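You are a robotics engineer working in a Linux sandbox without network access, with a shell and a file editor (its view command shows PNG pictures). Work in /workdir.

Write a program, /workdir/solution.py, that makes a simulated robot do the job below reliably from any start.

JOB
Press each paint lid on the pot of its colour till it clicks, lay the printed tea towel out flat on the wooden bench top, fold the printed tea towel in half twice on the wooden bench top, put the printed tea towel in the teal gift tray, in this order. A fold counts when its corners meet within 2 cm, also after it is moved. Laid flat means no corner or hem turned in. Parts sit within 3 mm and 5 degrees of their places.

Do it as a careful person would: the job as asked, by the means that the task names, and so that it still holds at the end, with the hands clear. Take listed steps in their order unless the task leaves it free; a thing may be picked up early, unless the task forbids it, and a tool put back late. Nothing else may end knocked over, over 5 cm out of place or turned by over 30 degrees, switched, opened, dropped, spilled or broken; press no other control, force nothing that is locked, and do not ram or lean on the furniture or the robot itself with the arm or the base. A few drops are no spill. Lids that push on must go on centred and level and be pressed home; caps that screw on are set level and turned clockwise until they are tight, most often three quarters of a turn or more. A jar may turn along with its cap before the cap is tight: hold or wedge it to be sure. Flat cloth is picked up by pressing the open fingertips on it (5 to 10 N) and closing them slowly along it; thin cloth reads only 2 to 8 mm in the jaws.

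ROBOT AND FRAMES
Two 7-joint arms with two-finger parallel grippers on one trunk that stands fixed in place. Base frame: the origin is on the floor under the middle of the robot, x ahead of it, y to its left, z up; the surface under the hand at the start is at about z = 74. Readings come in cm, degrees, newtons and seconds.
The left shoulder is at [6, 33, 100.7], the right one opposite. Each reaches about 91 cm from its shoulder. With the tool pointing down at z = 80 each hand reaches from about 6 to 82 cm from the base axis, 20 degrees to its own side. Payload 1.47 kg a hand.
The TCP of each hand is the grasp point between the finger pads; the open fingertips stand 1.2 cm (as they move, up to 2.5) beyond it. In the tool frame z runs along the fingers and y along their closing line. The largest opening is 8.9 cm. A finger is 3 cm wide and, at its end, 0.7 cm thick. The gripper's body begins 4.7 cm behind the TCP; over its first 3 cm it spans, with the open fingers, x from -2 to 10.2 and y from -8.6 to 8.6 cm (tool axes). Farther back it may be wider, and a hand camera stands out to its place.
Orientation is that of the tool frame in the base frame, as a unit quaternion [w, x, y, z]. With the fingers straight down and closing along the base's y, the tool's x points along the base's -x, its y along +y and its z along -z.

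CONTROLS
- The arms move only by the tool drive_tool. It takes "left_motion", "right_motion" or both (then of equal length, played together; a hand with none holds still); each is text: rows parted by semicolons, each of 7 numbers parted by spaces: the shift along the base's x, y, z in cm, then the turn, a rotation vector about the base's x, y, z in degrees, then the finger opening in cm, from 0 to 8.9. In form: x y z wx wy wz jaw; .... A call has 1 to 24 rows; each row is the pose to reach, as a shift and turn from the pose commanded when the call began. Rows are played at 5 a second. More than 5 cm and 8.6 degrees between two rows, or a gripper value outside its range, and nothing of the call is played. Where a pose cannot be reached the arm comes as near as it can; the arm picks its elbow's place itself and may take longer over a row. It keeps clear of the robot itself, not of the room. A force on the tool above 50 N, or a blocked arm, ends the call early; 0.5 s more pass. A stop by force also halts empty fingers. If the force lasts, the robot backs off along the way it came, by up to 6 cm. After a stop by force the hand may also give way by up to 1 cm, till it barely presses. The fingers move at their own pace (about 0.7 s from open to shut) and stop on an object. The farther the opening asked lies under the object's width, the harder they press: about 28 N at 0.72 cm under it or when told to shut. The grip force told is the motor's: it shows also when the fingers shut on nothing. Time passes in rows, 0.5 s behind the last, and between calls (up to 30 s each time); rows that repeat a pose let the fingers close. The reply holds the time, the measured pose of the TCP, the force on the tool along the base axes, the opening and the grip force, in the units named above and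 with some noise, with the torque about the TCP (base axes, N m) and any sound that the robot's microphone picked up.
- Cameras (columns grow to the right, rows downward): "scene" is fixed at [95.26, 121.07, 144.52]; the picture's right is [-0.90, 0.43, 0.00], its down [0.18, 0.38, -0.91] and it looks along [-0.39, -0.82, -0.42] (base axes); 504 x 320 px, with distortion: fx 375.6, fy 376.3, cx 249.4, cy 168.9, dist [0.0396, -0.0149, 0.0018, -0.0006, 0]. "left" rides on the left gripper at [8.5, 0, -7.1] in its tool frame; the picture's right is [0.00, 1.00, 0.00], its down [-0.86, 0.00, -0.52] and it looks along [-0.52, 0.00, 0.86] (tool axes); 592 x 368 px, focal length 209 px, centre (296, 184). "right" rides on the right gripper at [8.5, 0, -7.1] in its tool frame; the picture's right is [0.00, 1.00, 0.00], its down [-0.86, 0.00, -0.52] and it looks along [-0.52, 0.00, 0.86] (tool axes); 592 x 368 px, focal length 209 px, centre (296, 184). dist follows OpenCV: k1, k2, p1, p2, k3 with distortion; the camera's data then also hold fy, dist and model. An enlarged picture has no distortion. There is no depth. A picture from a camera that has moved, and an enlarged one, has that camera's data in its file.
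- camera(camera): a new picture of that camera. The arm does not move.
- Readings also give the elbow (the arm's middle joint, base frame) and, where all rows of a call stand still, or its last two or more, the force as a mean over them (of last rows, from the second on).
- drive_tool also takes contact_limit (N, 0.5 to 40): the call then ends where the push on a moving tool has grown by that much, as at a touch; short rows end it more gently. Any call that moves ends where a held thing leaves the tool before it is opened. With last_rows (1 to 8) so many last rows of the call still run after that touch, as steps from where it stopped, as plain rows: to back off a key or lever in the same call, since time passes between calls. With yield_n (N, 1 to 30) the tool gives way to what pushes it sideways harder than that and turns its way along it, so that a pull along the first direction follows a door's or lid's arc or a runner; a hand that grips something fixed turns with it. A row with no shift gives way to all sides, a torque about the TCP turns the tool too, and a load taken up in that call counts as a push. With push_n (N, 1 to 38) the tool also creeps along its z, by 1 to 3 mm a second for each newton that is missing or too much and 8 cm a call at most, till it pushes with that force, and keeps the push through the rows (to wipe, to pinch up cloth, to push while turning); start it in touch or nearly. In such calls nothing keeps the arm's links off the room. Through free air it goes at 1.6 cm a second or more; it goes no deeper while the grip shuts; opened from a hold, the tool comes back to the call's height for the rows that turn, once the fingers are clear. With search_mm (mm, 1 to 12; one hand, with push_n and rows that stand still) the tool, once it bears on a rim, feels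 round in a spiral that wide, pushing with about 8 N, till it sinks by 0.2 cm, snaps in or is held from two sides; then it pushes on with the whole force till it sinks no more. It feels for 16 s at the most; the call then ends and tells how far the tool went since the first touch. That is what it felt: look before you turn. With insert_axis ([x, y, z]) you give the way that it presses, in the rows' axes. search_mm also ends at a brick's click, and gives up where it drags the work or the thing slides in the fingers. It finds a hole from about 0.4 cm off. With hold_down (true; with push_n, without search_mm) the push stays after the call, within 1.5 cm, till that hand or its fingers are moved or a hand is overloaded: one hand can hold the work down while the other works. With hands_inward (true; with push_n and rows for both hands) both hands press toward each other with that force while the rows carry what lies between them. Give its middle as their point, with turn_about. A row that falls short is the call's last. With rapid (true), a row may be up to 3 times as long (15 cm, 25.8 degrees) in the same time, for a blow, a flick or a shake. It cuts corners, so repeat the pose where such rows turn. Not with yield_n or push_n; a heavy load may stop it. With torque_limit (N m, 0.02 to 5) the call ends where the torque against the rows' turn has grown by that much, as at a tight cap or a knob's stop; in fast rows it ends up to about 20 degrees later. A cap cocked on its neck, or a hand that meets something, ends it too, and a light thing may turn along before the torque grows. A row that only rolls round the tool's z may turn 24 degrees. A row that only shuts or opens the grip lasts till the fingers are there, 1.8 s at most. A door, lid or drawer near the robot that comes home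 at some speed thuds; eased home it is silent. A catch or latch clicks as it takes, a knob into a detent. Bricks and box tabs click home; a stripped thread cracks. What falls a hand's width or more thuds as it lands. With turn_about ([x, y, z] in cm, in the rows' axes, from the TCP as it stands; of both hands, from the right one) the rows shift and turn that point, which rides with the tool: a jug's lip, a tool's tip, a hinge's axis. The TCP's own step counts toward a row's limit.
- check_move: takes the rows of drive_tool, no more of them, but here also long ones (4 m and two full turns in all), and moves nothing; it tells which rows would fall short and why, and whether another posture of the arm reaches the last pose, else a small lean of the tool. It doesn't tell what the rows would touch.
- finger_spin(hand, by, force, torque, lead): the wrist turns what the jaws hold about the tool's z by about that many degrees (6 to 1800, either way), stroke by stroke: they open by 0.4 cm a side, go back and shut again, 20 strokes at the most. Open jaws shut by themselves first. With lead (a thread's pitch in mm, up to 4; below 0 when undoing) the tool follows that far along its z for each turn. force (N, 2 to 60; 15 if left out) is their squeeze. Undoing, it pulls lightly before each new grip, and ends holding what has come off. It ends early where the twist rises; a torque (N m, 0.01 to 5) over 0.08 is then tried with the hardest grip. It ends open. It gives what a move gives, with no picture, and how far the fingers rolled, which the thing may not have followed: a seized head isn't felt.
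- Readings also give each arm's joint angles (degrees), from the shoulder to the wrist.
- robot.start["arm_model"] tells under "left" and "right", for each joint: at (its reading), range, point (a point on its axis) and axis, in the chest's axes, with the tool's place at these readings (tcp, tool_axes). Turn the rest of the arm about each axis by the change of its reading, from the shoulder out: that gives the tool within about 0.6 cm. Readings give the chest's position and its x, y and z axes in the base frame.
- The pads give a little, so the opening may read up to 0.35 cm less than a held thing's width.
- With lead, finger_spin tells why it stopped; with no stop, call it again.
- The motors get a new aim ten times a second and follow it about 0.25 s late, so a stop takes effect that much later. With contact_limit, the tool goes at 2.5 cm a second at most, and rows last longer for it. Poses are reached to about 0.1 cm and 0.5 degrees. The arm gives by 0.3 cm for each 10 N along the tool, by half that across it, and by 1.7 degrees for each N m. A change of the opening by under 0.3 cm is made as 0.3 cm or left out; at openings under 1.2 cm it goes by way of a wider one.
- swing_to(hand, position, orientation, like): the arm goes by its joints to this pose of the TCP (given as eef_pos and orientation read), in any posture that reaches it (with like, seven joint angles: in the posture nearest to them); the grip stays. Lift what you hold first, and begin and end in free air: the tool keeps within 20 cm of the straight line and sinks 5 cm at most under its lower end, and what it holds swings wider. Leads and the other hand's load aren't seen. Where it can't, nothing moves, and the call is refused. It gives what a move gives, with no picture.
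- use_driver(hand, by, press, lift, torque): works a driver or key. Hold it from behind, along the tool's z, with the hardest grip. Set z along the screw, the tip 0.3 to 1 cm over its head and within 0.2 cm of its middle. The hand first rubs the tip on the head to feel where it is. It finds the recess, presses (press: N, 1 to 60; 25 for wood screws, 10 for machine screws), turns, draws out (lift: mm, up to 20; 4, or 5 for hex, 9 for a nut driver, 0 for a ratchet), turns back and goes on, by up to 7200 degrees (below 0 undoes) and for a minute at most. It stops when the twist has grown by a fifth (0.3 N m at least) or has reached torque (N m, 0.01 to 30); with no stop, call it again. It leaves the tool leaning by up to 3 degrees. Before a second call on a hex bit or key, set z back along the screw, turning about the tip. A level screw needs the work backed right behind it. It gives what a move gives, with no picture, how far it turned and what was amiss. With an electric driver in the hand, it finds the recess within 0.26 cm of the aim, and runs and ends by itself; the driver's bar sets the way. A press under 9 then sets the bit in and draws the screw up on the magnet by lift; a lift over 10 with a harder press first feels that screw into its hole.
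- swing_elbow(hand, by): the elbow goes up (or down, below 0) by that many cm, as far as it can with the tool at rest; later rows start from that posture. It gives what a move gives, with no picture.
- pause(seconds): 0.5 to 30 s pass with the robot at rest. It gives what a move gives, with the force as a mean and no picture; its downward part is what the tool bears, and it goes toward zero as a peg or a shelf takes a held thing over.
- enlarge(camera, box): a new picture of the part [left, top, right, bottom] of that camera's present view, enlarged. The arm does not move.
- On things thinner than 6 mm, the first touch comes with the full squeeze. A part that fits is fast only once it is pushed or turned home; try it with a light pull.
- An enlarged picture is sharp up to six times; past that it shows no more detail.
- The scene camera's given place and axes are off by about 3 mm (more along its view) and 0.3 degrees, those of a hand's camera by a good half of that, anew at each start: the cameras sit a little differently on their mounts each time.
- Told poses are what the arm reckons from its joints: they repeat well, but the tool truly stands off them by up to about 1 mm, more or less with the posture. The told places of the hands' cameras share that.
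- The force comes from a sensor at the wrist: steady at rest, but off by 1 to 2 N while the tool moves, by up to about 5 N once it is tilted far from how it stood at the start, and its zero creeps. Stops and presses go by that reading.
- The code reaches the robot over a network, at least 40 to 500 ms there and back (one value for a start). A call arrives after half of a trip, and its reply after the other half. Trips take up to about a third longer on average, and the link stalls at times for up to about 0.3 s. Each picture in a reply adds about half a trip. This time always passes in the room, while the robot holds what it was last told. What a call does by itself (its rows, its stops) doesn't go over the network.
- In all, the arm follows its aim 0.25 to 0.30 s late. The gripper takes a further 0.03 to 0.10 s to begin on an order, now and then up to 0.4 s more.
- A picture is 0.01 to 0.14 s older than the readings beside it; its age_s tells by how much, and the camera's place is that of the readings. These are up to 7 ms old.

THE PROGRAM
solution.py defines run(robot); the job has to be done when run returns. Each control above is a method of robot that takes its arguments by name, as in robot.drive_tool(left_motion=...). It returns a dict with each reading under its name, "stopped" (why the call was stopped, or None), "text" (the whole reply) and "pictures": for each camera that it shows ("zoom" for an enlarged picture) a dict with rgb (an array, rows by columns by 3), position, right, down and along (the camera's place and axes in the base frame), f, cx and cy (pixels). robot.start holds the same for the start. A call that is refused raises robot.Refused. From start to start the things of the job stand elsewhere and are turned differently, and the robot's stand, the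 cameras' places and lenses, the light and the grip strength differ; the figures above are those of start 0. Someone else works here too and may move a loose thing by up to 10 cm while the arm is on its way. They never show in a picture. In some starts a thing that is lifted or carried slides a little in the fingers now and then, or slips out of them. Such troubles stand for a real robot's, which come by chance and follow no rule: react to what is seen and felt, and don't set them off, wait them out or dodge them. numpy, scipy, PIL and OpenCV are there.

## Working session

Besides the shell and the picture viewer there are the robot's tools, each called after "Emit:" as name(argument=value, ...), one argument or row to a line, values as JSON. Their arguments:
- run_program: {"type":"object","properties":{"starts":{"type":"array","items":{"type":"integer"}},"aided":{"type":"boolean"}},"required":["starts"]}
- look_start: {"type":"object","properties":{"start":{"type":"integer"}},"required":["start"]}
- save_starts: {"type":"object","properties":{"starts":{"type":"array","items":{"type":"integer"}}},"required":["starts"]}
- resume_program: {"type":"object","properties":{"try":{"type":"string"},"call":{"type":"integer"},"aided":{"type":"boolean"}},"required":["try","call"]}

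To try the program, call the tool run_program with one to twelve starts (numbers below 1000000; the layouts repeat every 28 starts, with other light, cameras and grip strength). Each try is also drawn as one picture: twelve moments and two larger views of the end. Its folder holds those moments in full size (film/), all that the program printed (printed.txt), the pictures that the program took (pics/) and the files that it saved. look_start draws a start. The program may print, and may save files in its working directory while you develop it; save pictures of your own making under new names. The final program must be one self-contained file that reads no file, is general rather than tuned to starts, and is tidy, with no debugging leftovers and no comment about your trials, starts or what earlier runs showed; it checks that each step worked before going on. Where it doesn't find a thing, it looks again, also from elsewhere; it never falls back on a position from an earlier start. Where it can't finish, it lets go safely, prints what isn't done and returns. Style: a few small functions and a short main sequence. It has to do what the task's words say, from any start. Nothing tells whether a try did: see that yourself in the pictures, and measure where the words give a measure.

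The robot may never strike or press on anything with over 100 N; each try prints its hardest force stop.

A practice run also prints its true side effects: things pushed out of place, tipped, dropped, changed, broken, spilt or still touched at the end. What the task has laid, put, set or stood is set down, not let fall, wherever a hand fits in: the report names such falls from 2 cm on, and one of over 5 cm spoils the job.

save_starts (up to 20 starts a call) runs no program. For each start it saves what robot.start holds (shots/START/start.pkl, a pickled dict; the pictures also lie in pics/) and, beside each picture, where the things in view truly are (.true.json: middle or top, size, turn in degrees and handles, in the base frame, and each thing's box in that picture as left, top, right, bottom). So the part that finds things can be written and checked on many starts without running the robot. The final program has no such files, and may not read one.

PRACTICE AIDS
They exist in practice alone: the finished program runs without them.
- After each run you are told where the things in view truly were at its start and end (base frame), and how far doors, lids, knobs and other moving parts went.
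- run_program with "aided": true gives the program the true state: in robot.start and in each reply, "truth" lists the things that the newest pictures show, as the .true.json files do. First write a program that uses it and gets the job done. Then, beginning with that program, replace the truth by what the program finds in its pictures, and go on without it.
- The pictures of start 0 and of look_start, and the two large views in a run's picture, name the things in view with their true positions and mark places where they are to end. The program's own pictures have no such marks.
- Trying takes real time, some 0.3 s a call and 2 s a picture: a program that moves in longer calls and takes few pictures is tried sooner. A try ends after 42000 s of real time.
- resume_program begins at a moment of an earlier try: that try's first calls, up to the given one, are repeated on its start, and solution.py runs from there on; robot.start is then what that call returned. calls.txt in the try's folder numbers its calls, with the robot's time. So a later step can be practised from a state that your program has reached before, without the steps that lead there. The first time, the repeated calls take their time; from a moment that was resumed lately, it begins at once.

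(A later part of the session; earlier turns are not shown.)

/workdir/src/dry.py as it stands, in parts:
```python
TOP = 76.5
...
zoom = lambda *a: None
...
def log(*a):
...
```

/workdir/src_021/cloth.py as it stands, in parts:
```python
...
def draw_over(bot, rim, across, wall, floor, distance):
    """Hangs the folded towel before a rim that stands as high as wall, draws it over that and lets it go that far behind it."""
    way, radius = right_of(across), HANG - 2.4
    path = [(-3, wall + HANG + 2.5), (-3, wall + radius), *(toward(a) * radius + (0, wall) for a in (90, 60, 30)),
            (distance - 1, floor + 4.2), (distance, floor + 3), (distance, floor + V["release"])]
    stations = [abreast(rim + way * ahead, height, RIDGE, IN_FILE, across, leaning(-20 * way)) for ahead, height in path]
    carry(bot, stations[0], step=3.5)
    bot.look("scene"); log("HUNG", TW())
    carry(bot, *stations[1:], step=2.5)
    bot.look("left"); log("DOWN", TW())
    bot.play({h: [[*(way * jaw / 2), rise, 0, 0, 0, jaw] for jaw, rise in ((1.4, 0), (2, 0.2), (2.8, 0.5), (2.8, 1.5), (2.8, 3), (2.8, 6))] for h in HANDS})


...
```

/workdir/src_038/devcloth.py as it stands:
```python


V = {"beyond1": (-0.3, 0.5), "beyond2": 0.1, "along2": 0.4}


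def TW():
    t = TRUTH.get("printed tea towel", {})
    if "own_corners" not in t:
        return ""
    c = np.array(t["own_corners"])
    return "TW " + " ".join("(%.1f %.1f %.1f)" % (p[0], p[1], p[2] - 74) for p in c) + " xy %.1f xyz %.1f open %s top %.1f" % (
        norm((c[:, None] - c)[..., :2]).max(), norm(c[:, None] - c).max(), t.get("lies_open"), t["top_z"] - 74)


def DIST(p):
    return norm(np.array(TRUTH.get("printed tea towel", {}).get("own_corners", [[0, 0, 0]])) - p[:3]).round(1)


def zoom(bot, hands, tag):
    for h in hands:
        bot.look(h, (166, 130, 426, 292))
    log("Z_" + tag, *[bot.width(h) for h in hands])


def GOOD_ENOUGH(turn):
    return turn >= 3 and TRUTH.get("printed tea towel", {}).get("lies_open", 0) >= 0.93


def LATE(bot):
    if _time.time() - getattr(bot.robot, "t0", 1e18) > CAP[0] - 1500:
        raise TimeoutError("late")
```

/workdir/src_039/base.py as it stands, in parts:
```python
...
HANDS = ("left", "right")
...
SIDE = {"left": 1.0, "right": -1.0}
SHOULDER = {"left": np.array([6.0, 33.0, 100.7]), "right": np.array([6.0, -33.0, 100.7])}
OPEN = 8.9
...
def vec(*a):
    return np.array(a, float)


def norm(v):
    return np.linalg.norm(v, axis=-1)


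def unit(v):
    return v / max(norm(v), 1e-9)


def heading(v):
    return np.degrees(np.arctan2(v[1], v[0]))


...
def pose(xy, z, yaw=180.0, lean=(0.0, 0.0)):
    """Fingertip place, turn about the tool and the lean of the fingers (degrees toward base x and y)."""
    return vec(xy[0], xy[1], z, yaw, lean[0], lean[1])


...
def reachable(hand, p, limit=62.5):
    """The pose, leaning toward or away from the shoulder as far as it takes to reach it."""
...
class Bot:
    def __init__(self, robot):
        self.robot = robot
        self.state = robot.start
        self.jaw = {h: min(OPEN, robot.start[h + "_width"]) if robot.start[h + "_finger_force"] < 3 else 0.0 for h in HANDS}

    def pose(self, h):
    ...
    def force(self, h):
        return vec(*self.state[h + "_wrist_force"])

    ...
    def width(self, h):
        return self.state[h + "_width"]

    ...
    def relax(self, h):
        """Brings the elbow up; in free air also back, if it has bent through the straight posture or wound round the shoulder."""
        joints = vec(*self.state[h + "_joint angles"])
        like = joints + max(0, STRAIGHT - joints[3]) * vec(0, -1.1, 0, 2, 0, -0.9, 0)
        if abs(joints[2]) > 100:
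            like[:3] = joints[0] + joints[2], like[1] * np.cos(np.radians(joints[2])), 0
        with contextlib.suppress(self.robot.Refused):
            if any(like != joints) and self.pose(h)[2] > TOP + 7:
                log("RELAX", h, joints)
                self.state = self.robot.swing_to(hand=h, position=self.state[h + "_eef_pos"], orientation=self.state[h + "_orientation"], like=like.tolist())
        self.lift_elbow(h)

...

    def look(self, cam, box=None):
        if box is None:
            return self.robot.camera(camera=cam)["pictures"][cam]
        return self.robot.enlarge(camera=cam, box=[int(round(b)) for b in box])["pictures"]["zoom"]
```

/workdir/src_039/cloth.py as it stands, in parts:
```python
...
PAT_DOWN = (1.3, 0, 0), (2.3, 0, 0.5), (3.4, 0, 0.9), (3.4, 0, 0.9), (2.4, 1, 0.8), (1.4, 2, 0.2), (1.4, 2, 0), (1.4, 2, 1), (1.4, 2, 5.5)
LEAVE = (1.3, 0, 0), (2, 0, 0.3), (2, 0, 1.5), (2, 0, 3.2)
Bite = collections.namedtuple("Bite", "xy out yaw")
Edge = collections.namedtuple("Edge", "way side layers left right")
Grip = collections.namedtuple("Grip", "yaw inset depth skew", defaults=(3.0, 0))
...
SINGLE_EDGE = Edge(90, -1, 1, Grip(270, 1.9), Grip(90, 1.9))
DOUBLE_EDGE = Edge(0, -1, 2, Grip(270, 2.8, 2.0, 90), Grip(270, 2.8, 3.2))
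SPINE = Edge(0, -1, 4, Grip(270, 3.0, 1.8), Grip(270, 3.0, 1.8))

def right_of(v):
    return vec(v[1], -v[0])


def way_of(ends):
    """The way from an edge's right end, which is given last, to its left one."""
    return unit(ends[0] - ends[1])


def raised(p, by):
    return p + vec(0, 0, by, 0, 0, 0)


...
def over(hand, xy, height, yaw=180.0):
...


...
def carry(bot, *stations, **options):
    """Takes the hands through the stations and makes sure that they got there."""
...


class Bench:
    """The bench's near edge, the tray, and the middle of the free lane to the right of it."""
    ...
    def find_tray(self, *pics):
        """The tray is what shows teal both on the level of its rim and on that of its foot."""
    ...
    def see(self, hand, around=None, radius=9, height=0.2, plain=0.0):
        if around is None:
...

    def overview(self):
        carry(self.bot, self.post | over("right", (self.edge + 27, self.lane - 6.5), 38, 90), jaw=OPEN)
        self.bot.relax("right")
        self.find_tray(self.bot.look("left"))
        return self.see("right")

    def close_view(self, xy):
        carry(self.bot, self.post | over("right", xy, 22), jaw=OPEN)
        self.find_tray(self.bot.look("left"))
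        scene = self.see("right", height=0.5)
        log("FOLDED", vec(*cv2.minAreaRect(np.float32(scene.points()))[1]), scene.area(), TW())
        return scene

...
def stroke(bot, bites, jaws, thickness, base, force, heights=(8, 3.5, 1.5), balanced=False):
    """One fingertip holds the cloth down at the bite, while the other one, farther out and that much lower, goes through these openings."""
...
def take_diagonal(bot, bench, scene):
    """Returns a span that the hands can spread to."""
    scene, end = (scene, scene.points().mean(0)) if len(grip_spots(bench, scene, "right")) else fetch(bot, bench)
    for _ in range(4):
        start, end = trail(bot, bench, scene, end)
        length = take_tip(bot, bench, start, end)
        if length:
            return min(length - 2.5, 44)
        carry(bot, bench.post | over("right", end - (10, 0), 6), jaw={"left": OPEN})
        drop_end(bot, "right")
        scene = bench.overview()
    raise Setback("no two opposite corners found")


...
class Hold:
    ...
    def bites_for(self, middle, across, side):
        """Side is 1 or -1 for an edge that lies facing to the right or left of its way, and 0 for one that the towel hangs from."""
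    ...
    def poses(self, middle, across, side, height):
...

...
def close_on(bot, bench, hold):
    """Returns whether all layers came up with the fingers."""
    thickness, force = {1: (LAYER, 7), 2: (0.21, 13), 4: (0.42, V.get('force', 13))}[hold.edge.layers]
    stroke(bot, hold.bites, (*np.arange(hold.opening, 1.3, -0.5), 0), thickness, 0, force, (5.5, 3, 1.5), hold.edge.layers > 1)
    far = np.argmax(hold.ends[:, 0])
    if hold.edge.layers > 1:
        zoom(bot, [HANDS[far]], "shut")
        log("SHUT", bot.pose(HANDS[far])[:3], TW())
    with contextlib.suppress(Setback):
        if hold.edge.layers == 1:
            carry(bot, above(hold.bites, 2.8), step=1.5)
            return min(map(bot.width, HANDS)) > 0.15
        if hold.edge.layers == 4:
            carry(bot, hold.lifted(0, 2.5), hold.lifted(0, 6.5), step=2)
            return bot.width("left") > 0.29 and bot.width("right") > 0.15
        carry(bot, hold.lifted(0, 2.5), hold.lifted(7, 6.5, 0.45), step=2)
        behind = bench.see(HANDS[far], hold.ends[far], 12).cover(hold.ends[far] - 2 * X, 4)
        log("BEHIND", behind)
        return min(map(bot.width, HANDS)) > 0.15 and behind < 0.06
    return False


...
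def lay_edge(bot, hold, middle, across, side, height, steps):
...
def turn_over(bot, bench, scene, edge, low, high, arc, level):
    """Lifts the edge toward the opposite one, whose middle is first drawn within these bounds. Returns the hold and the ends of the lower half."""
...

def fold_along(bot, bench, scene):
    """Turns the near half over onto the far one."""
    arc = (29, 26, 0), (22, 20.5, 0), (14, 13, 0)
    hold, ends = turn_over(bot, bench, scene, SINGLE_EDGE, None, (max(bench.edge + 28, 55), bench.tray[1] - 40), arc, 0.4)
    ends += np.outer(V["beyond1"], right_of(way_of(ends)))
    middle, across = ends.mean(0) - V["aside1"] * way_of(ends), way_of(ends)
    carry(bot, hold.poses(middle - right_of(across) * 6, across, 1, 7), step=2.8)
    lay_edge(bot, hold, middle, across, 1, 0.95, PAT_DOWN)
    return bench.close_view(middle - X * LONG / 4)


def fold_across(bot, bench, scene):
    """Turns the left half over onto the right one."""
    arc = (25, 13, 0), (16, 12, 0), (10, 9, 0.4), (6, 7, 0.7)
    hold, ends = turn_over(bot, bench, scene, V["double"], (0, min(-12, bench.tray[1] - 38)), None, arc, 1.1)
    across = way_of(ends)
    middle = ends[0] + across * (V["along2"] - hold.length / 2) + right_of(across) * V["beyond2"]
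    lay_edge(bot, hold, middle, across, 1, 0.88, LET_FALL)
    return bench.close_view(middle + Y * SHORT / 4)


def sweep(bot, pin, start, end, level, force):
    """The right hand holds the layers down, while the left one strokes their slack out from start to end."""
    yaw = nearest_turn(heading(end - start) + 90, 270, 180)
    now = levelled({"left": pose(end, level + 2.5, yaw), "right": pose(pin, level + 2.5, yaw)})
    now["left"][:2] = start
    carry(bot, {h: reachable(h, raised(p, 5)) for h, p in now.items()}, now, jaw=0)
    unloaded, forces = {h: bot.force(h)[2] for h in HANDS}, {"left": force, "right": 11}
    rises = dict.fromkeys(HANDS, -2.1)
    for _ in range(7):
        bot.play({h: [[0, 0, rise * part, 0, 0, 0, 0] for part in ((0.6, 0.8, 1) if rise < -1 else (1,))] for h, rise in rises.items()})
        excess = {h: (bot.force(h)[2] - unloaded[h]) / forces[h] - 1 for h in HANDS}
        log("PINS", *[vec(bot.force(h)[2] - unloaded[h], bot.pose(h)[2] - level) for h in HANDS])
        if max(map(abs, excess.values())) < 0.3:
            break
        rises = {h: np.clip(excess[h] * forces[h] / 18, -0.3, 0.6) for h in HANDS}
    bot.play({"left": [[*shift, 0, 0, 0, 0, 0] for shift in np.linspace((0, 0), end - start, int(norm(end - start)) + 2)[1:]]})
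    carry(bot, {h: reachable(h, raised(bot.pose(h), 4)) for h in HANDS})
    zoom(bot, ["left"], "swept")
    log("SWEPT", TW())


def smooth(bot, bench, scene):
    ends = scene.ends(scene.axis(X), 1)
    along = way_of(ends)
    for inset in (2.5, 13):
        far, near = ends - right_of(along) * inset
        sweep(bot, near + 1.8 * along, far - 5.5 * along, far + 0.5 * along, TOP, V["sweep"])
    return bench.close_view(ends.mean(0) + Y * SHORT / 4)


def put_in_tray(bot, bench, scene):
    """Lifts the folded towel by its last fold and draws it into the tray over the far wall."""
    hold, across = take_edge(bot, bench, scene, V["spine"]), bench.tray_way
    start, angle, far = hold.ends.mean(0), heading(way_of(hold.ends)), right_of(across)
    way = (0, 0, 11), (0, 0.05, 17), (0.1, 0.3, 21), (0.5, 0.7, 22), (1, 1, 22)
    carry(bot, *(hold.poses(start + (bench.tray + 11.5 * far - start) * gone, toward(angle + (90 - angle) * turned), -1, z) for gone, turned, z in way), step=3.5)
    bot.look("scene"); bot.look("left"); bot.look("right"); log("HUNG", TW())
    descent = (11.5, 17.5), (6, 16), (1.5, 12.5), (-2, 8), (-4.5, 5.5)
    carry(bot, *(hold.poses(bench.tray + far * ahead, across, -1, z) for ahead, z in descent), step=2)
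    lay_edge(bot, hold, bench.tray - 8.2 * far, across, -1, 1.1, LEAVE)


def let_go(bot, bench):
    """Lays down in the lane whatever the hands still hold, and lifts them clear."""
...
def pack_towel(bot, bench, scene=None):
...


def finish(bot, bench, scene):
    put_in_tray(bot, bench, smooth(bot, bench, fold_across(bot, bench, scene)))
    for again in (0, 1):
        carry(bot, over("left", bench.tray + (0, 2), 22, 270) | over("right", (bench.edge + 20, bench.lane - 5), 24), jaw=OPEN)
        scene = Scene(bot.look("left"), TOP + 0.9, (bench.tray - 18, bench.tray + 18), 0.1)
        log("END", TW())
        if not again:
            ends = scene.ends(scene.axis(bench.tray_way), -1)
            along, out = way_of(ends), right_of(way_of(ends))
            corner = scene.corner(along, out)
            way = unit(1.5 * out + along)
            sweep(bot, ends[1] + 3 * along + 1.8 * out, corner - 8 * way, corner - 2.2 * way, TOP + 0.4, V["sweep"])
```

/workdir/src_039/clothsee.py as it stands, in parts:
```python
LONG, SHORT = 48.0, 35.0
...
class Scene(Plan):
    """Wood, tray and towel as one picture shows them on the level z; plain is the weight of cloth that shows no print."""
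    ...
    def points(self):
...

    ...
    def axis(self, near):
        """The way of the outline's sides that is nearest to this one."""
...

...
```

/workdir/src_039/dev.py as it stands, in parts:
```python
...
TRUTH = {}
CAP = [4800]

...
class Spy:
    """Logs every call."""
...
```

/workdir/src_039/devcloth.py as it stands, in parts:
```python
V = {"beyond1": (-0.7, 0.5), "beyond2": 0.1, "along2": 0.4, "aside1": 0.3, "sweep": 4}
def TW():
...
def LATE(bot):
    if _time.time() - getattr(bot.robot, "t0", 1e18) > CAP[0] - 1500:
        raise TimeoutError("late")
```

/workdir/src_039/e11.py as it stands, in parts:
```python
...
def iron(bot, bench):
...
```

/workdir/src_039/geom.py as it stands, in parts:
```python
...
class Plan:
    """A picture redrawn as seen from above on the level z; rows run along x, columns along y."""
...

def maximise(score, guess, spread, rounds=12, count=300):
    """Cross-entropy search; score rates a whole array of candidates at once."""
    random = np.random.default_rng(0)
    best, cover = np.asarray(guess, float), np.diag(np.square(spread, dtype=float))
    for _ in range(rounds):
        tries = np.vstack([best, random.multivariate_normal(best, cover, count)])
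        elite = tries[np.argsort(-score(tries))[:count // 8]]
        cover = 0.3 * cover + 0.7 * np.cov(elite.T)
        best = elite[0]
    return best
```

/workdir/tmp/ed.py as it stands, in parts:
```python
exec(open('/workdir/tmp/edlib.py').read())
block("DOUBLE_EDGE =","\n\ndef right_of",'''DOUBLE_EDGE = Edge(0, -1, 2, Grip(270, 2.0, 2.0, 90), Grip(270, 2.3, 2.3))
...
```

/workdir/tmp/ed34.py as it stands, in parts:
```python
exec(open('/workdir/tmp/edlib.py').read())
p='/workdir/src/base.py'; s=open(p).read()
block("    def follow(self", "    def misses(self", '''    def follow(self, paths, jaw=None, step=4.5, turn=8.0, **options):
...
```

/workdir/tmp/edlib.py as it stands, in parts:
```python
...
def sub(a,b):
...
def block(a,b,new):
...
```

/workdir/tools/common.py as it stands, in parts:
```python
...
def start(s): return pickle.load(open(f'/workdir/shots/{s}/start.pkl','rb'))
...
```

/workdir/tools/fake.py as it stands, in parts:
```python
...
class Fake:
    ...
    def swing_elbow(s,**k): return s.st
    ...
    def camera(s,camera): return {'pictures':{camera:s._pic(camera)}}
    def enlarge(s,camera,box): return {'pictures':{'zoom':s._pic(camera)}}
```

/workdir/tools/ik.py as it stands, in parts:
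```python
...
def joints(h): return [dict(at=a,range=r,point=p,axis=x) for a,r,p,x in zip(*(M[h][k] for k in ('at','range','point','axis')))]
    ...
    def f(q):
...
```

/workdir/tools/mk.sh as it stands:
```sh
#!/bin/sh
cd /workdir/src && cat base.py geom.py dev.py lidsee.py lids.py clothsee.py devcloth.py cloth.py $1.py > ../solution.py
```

```bash
cd /workdir; cat > tmp/ed40.py <<'E'
exec(open('/workdir/tmp/edlib.py').read())
sub('SPINE = Edge(0, -1, 4, Grip(270, 3.0, 1.8), Grip(270, 3.0, 1.8))','SPINE = Edge(0, -1, 4, Grip(270, 3.0, 2.8), Grip(270, 3.0, 2.8))')
sub("V.get('force', 13)","V.get('force', 15)")
sub('''        self.bot.relax("right")
        self.find_tray(self.bot.look("left"))
        return self.see("right")
''','''        log("JOINTS", *[self.bot.state[h + "_joint angles"] for h in HANDS])
        for h in HANDS:
            self.bot.relax(h)
        self.find_tray(self.bot.look("left"))
        return self.see("right")
''')
sub('''    def close_view(self, xy):
        carry(self.bot, self.post | over("right", xy, 22), jaw=OPEN)
''','''    def close_view(self, xy, yaw=180):
        carry(self.bot, over("left", self.bot.pose("left")[:2] + 12 * Y, 22, self.bot.pose("left")[3]))
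        carry(self.bot, self.post | over("right", xy, 22, yaw), jaw=OPEN)
''')
block('def fold_along','def fold_across','''def iron(bot, bites, layers):
    """One fingertip holds the layers down, while the other one strokes their hem outward."""
    stroke(bot, bites, (0, *np.arange(1.3, 8.6, 0.6)), 0, 0.1 * layers + 0.05, 14, (6, 3, 1.5))
    log("IRONED", *[vec(bot.force(h)[2], bot.width(h)) for h in bites])
    carry(bot, {h: reachable(h, raised(bot.pose(h), 4)) for h in bites})


def fold_along(bot, bench, scene):
    """Turns the near half over onto the far one."""
    arc = (29, 26, 0), (22, 20.5, 0), (14, 13, 0)
    hold, ends = turn_over(bot, bench, scene, SINGLE_EDGE, None, (max(bench.edge + 28, 55), bench.tray[1] - 40), arc, 0.4)
    goal = ends + np.outer(V["beyond1"], right_of(way_of(ends)))
    middle, across = goal.mean(0) - V["aside1"] * way_of(goal), way_of(goal)
    carry(bot, hold.poses(middle - right_of(across) * 6, across, 1, 7), step=2.8)
    lay_edge(bot, hold, middle, across, 1, 0.95, PAT_DOWN)
    for again in (0, 1):
        carry(bot, hold.poses(middle, across, 1, 10), jaw=OPEN)
        for h in HANDS:
            bot.look(h, (176, 85, 416, 234))
        log("CORNERS", again, *ends, TW())
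        hands = [] if again else IRON_WHICH()
        if not hands:
            break
        bites = hold.bites_for(middle, across, 1)
        iron(bot, {h: bites[h]._replace(xy=ends[i] - 9.8 * bites[h].out - SIDE[h] * 2 * across) for i, h in enumerate(HANDS) if h in hands}, 2)
    return bench.close_view(middle - X * LONG / 4)


''')
sub('rises = dict.fromkeys(HANDS, -2.1)','rises = dict.fromkeys(HANDS, -1.85)')
block('def smooth','def put_in_tray','''def smooth(bot, bench, scene):
    ends = scene.ends(scene.axis(X), 1)
    along = way_of(ends)
    out = right_of(along)
    if V["iron2"]:
        carry(bot, over("right", ends[1] - 8 * along, 20))
        iron(bot, {"left": Bite(ends[0] - 9.5 * along - 2.2 * out, along, heading(along) + 270)}, 4)
        zoom(bot, ["left"], "swept")
        log("SWEPT", TW())
    sweep(bot, ends[1] + 3.5 * along - 5 * out, ends[0] - 5 * along - 2.6 * out, ends[0] + 0.3 * along - 2.6 * out, TOP, V["sweep"])
    scene = bench.close_view(ends[0] - 3 * along - 9.5 * out, 270)
    log("JUDGE", TW())
    return scene


''')
sub("lay_edge(bot, hold, bench.tray - 8.2 * far, across, -1, 1.1, LEAVE)","lay_edge(bot, hold, bench.tray - 9.6 * far - across, across, -1, 1.1, LEAVE)")
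sub('''    descent = (11.5, 17.5), (6, 16), (1.5, 12.5), (-2, 8), (-4.5, 5.5)
    carry(bot, *(hold.poses(bench.tray + far * ahead, across, -1, z)''','''    descent = (11.5, 17.5), (6, 16), (1.5, 12.5), (-2.3, 8), (-5.3, 5.5)
    carry(bot, *(hold.poses(bench.tray + far * ahead - across, across, -1, z)''')
sub('bot.look("scene"); bot.look("left"); bot.look("right"); log("HUNG", TW())','bot.look("scene"); log("HUNG", TW())')
sub('''(scene, scene.points().mean(0)) if len''','''(scene, scene.points().mean(0) + (-4, 4)) if len''')
block('def finish',None,'''def finish(bot, bench, scene):
    put_in_tray(bot, bench, smooth(bot, bench, fold_across(bot, bench, scene)))
    for again in (0, 1):
        carry(bot, over("right", bot.pose("right")[:2] - 8 * Y, 16, bot.pose("right")[3]))
        carry(bot, over("left", bench.tray + (5, 1), 22, 90) | over("right", (bench.edge + 20, bench.tray[1] - 40), 24), jaw=OPEN)
        scene = Scene(bot.look("left"), TOP + 0.9, (bench.tray - 18, bench.tray + 18), 0.1)
        log("END", TW())
        if not again:
            ends = scene.ends(scene.axis(bench.tray_way), -1)
            along, out = way_of(ends), right_of(way_of(ends))
            corner = scene.corner(along, out)
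            way = unit(1.5 * out + along)
            carry(bot, over("left", bench.tray + (5, 6), 18, 200))
            sweep(bot, ends[1] + 3.5 * along + 2.5 * out, corner - 8 * way, corner - 2.2 * way, TOP + 0.4, V["sweep"])
''')
open(p,'w').write(s)

p='/workdir/src/base.py'; s=open(p).read()
sub('''        if abs(joints[2]) > 100:
            like[:3] = joints[0] + joints[2], like[1] * np.cos(np.radians(joints[2])), 0
''','''        turn = heading(self.pose(h)[:2] - SHOULDER[h][:2])
        wrist = SIDE[h] * (self.pose(h)[3] - 180 - turn)
        if abs(joints[2]) > 100 or abs(wrist - joints[6]) > 30:
            like[[0, 1, 2, 4, 6]] = -SIDE[h] * turn, like[1] * np.cos(np.radians(joints[2])), 0, 0, wrist
''')
sub('''        self.state = robot.start
''','''        self.state = robot.start
        self.gains = {h: white_balance(robot.start["pictures"][h]) for h in HANDS}
''')
block('    def look(self',None,'''    def look(self, cam, box=None):
        if box is None:
            pic = self.robot.camera(camera=cam)["pictures"][cam]
        else:
            pic = self.robot.enlarge(camera=cam, box=list(box))["pictures"]["zoom"]
        return pic | {"rgb": np.uint8(np.minimum(pic["rgb"] * self.gains.get(cam, 1.0), 255))}
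''')
open(p,'w').write(s)

p='/workdir/src/geom.py'; s=open(p).read()
sub('''def maximise(''','''def white_balance(pic):
    """Gains that give the bench top, which fills most of the picture, its usual colour."""
    plan = Plan(pic, TOP, (35, -50), (85, 25), 0.5)
    wood = plan.rgb[plan.seen & (plan.rgb[..., 0] > np.maximum(plan.rgb[..., 1], 70))] + 5
    gains = vec(1.26, 1, 0.84) / np.median(wood / wood[:, 1:2], 0) if len(wood) else np.ones(3)
    return gains / gains.min()


def maximise(''')
open(p,'w').write(s)
E
python tmp/ed40.py; cat src/dry.py | head -100; cat tmp/t7.py; cat tools/fake.py | head -120
```

```text
TOP = 76.5
W = {}
_log = log
_init = Plan.__init__
Bot.width = lambda self, h: 0.4
Bot.wrench = lambda self, h: vec(0, 0, 11 if self.pose(h)[2] < TOP + 1.2 else 0, 0, 0, 0)
zoom = lambda *a: None


def fake_look(self, cam, box=None):
    if cam == "scene":
        return None
    p = self.pose(cam); R = rotation(p)
    return dict(position=tcp(p) + R.apply([8.5, 0, -7.1]), right=R.apply([0, 1, 0]), down=R.apply([-.856, 0, -.517]), along=R.apply([-.517, 0, .856]), f=209, cx=296, cy=184, rgb=np.zeros((240, 592, 3), np.uint8))


Bot.look = fake_look


def paint(self, pic, z, low, high, cell):
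    _init(self, pic, z, low, high, cell)
    xy = self.xy; rgb = self.rgb
    rgb[:] = 60
    rgb[xy[..., 0] > W["xn"]] = (140, 110, 88)
    rgb[(abs(xy - W["tray"]) < TRAY_SIZE / 2).all(-1)] = (20, 130, 140)
    o, u, v, a, b = W["towel"]
    q = (xy - o) @ np.array([u, v]).T
    m = (q > 0).all(-1) & (q < (a, b)).all(-1)
    rgb[m] = 235
    rgb[m & (norm((q - STARS[0] + (5.33, 3.5)) % (10.67, 7) - (5.33, 3.5)) < 1.2)] = (50, 80, 190)
    rgb[m & (norm((q - HEARTS[0] + (5.33, 3.5)) % (10.67, 7) - (5.33, 3.5)) < 1.2) & (q[..., 1] > 3) & (q[..., 1] < 32)] = (200, 50, 50)
    rgb[~self.seen] = 0


Plan.__init__ = paint


def log(*a):
    _log(*a)
    b = W.get("bench"); k = str(a[0])
    if k.startswith("#") and b:
        _log("    elbows", b.bot.state["left_elbow"], b.bot.state["right_elbow"], b.bot.state["left_joint angles"], b.bot.state["right_joint angles"])
    if k == "PRESS":
        W["n"] += 1
        if W["n"] == 1:
            W["towel"] = vec(b.edge + 24, b.lane + 2), toward(25), toward(115), 33, 14
        if W["n"] == 2:
            W["towel"] = vec(b.edge + 16, b.lane - 5), toward(-20), toward(70), 33, 14
        if W["n"] == 3:
            s = 1 if START % 2 else -1
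            W["towel"] = vec(b.edge + 7, min(b.lane + 10, 0) - 4), toward(-20 - 36 * s), toward(-20 + 54 * s), 30, 20
        if W["n"] == 4:
            W["towel"] = vec(b.edge + 12, b.lane + 1), toward(-54), toward(36), 30, 30
        if W["n"] == 5:
            W["towel"] = vec(max(b.edge + 4, 27), b.lane - 17.5), X, Y, 40, 35
            if START > 0 and START % 2:
                W["towel"] = vec(b.edge + 18, b.lane + 18), -Y, X, 42, 35
        if W["n"] == 6:
            W["towel"] = vec(max(b.edge + 3, 26), b.lane - 17.5), X, Y, 49, 35.4
    if k == "ENDS" and W["n"] >= 6:
        W["m"] = W.get("m", 0) + 1
        x = max(b.edge + 28, 55) - 24.3
        if W["m"] == 1:
            W["towel"] = vec(x, b.lane - 17.5), X, Y, 24.3, 35
        if W["m"] == 2:
            W["towel"] = W["towel"][:4] + (28,)
        if W["m"] == 3:
            W["towel"] = W["towel"][0] + (0, 8), X, Y, 24.3, 10
    if k == "HUNG":
        W["towel"] = b.tray - (8.2, 12.15), X, Y, 17.5, 24.3
    if k == "HELD" and W.get("m") == 2:
        W["towel"] = vec(W["towel"][0][0], max(W["towel"][0][1], min(-12, b.tray[1] - 38))), X, Y, 24.3, 17.5


def run(robot):
    try:
        bot = Bot(Spy(robot))
        W.update(xn=TRUTH["wooden bench top"]["top"][0] - 40, tray=vec(*TRUTH["towel tray"]["top"][:2]), n=0)
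        W["towel"] = vec(*TRUTH["printed tea towel"]["centre"][:2]) - (10, 7), X, Y, 20, 14
        W["bench"] = bench = Bench(bot)
        log("BENCH", bench.edge, bench.lane, bench.tray, bench.tray_way)
        bot.go("right", pose((38, -46), 114, 340), pose((58, bench.lane - 36), 85, 180))
        pack_towel(bot, bench)
        log("DONE")
    except Exception:
        log(_tb.format_exc())

wood_colour = lambda pic: (np.log(145 / 93), np.log(93))
Scene.lies_flat = lambda self: self.area() > 1600
# offline rehearsal with IK check of every row
import sys; sys.path.insert(0,'tools')
from fake import *
import ik as K
g={}; exec(open('solution.py').read(),g)
class F2(Fake):
    q={'left':None,'right':None}
    def drive_tool(s,**kw):
        st0=s.st
        for h in ('left','right'):
            if h+'_motion' in kw:
                rs=kw[h+'_motion'].split(';'); m=0
                for i in range(1,len(rs)+1):
                    t=s.t; b=g['Bot'].__new__(g['Bot']); b.state=Fake.drive_tool(s,**{h+'_motion':';'.join(rs[:i])}); s.st=st0; s.t=t
                    m=max(m,g['stretch'](h,b.pose(h)))
                if m>64.35: print('STRETCHWARN',h,round(m,2),b.pose(h).round(1))
        st=Fake.drive_tool(s,**kw); b=g['Bot'].__new__(g['Bot']); b.state=st
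        for h in ('left','right'):
            if h+'_motion' in kw and kw[h+'_motion'].count(';')>1:
                p=b.pose(h); q,e=K.ik(h,p)
                rel=p[3]-g['heading'](p[:3]-g['SHOULDER'][h])
                if e>0.3 or not 10<rel<350: print('IKWARN',h,p.round(1),round(e,1),round(rel))
        return st
g['run'](F2(int(sys.argv[1])))
"""Kinematic stand-in for the robot: catches coding slips and row-limit refusals before a real try."""
import sys; sys.path.insert(0,'/workdir/tools')
from common import *
from scipy.spatial.transform import Rotation as Rot
class Fake:
    class Refused(Exception): pass
    def __init__(s,k):
        s.start=start(k); s.start['truth']=list(truth(k).values()); s.st=dict(s.start); s.t=0
    def drive_tool(s,**kw):
        st=dict(s.st); lim=3 if kw.get('rapid') else 1
        for h in('left','right'):
            if h+'_motion' not in kw: continue
            rows=np.array([[float(v) for v in r.split()] for r in kw[h+'_motion'].split(';')])
            assert len(rows)<=24 and rows[:,6].min()>=0 and rows[:,6].max()<=8.9
            pr=np.zeros(7)
            for r in rows:
                assert np.linalg.norm(r[:3]-pr[:3])<=5*lim,(h,r,pr)
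                assert np.degrees((Rot.from_rotvec(r[3:6],degrees=True)*Rot.from_rotvec(pr[3:6],degrees=True).inv()).magnitude())<=8.6*lim,(h,r,pr)
                j=list(st[h+'_joint angles']); j[6]+=(1 if h=='left' else -1)*(Rot.from_rotvec(r[3:6],degrees=True)*Rot.from_rotvec(pr[3:6],degrees=True).inv()).as_rotvec(degrees=True)[2]; st[h+'_joint angles']=j
                pr=r
            st[h+'_eef_pos']=list(np.array(st[h+'_eef_pos'])+pr[:3])
            w,x,y,z=st[h+'_orientation']; q=(Rot.from_rotvec(pr[3:6],degrees=True)*Rot.from_quat([x,y,z,w])).as_quat(); st[h+'_orientation']=[q[3],*q[:3]]
            st[h+'_width']=max(pr[6],0.3)
        s.t+=len(rows)*.2+.8; st['time_s']=s.t; s.st=st
        return st
    def swing_elbow(s,**k): return s.st
    def _pic(s,camera):
        return dict(s.start['pictures'][camera])
    def camera(s,camera): return {'pictures':{camera:s._pic(camera)}}
    def enlarge(s,camera,box): return {'pictures':{'zoom':s._pic(camera)}}
```

```bash
cd /workdir; grep -n "def iron\|IRON_WHICH\|iron2\|white_balance\|JUDGE" src/*.py; cat src/devcloth.py | head -8; sed -n '/def relax/,/def lift_elbow/p' src/base.py
```

```text
src/base.py:115:        self.gains = {h: white_balance(robot.start["pictures"][h]) for h in HANDS}
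src/cloth.py:498:def iron(bot, bites, layers):
src/cloth.py:518:        hands = [] if again else IRON_WHICH()
src/cloth.py:561:    if V["iron2"]:
src/cloth.py:568:    log("JUDGE", TW())
src/e11.py:12:def iron(bot, bench):
src/e12.py:12:def iron(bot, bench):
src/e13.py:12:def iron(bot, bench):
src/e14.py:12:def iron(bot, bench):
src/e15.py:12:def iron(bot, bench):
src/geom.py:49:def white_balance(pic):


V = {"beyond1": (-0.7, 0.5), "beyond2": 0.1, "along2": 0.4, "aside1": 0.3, "sweep": 4}


def TW():
    t = TRUTH.get("printed tea towel", {})
    if "own_corners" not in t:
    def relax(self, h):
        """Brings the elbow up; in free air also back, if it has bent through the straight posture or wound round the shoulder."""
        joints = vec(*self.state[h + "_joint angles"])
        like = joints + max(0, STRAIGHT - joints[3]) * vec(0, -1.1, 0, 2, 0, -0.9, 0)
        turn = heading(self.pose(h)[:2] - SHOULDER[h][:2])
        wrist = SIDE[h] * (self.pose(h)[3] - 180 - turn)
        if abs(joints[2]) > 100 or abs(wrist - joints[6]) > 30:
            like[[0, 1, 2, 4, 6]] = -SIDE[h] * turn, like[1] * np.cos(np.radians(joints[2])), 0, 0, wrist
        with contextlib.suppress(self.robot.Refused):
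            if any(like != joints) and self.pose(h)[2] > TOP + 7:
                log("RELAX", h, joints)
                self.state = self.robot.swing_to(hand=h, position=self.state[h + "_eef_pos"], orientation=self.state[h + "_orientation"], like=like.tolist())
        self.lift_elbow(h)

    def lift_elbow(self, h):
```

```bash
cd /workdir; cat >> src/devcloth.py <<'E'


V.update(iron1="always", iron2=True)


def IRON_WHICH():
    c = np.array(TRUTH.get("printed tea towel", {}).get("own_corners", np.zeros((4, 3))))[:, :2]
    c = c[np.argsort(-c[:, 1])]
    bad = [h for h, e in zip(HANDS, (norm(c[0] - c[1]), norm(c[2] - c[3]))) if e > 2.2]
    return {"always": HANDS, "right": [h for h in HANDS if h in bad or h == "right"], "bad": bad}[V["iron1"]]
E
sed -i 's/CAP\[0\] - 1500/CAP[0] - 900/' src/devcloth.py; sed -i 's/^CAP = \[4800\]/CAP = [3900]/' src/dev.py
cat > src/e9.py <<'E'

STARTS = [449, 452, 455, 461, 468, 472, 473, 475, 477, 480, 483, 489]

def main(robot):
    bot = Bot(Spy(robot))
    k = STARTS.index(START) if START in STARTS else 0
    bench = Bench(bot)
    log("BENCH", bench.edge, bench.lane, TRUTH["wooden bench top"]["top"][0] - 40)
    for attempt in range(5):
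        V.update(iron1=("always", "right", "bad")[(k + attempt) % 3], iron2=(k + attempt) % 2 == 0)
        log("CHECK attempt", attempt, V["iron1"], V["iron2"])
        try:
            pack_towel(bot, bench)
        except Setback as trouble:
            log("SETBACK", trouble, [f.name for f in _tb.extract_tb(trouble.__traceback__)][2:])
            let_go(bot, bench)


def run(robot):
    try:
        main(robot)
    except Exception:
        log(_tb.format_exc())
E
python - <<'E'
p='/workdir/src/dry.py'; s=open(p).read()
s=s.replace('W["towel"] = b.tray - (8.2, 12.15)','W["towel"] = b.tray - (9.6, 13.15)')
s+='\nwhite_balance = lambda pic: np.ones(3)\n'
open(p,'w').write(s)
p='/workdir/tools/fake.py'; s=open(p).read()
s=s.replace("    def swing_elbow(s,**k): return s.st\n","    def swing_elbow(s,**k): return s.st\n    def swing_to(s,**k): return s.st\n")
open(p,'w').write(s)
E
tools/mk.sh dry; for k in 1 13 7; do echo == $k; python tmp/t7.py $k | grep -E "WARN|DONE|Error|Setback|File" | cut -c1-200 | head -20; done
```

```text
== 1
DONE
== 13
DONE
== 7
DONE
```

```bash
cd /workdir; tools/mk.sh e9; cp -r src src_040; python -c "import ast;ast.parse(open('solution.py').read())"
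```

```text
(no output)
```

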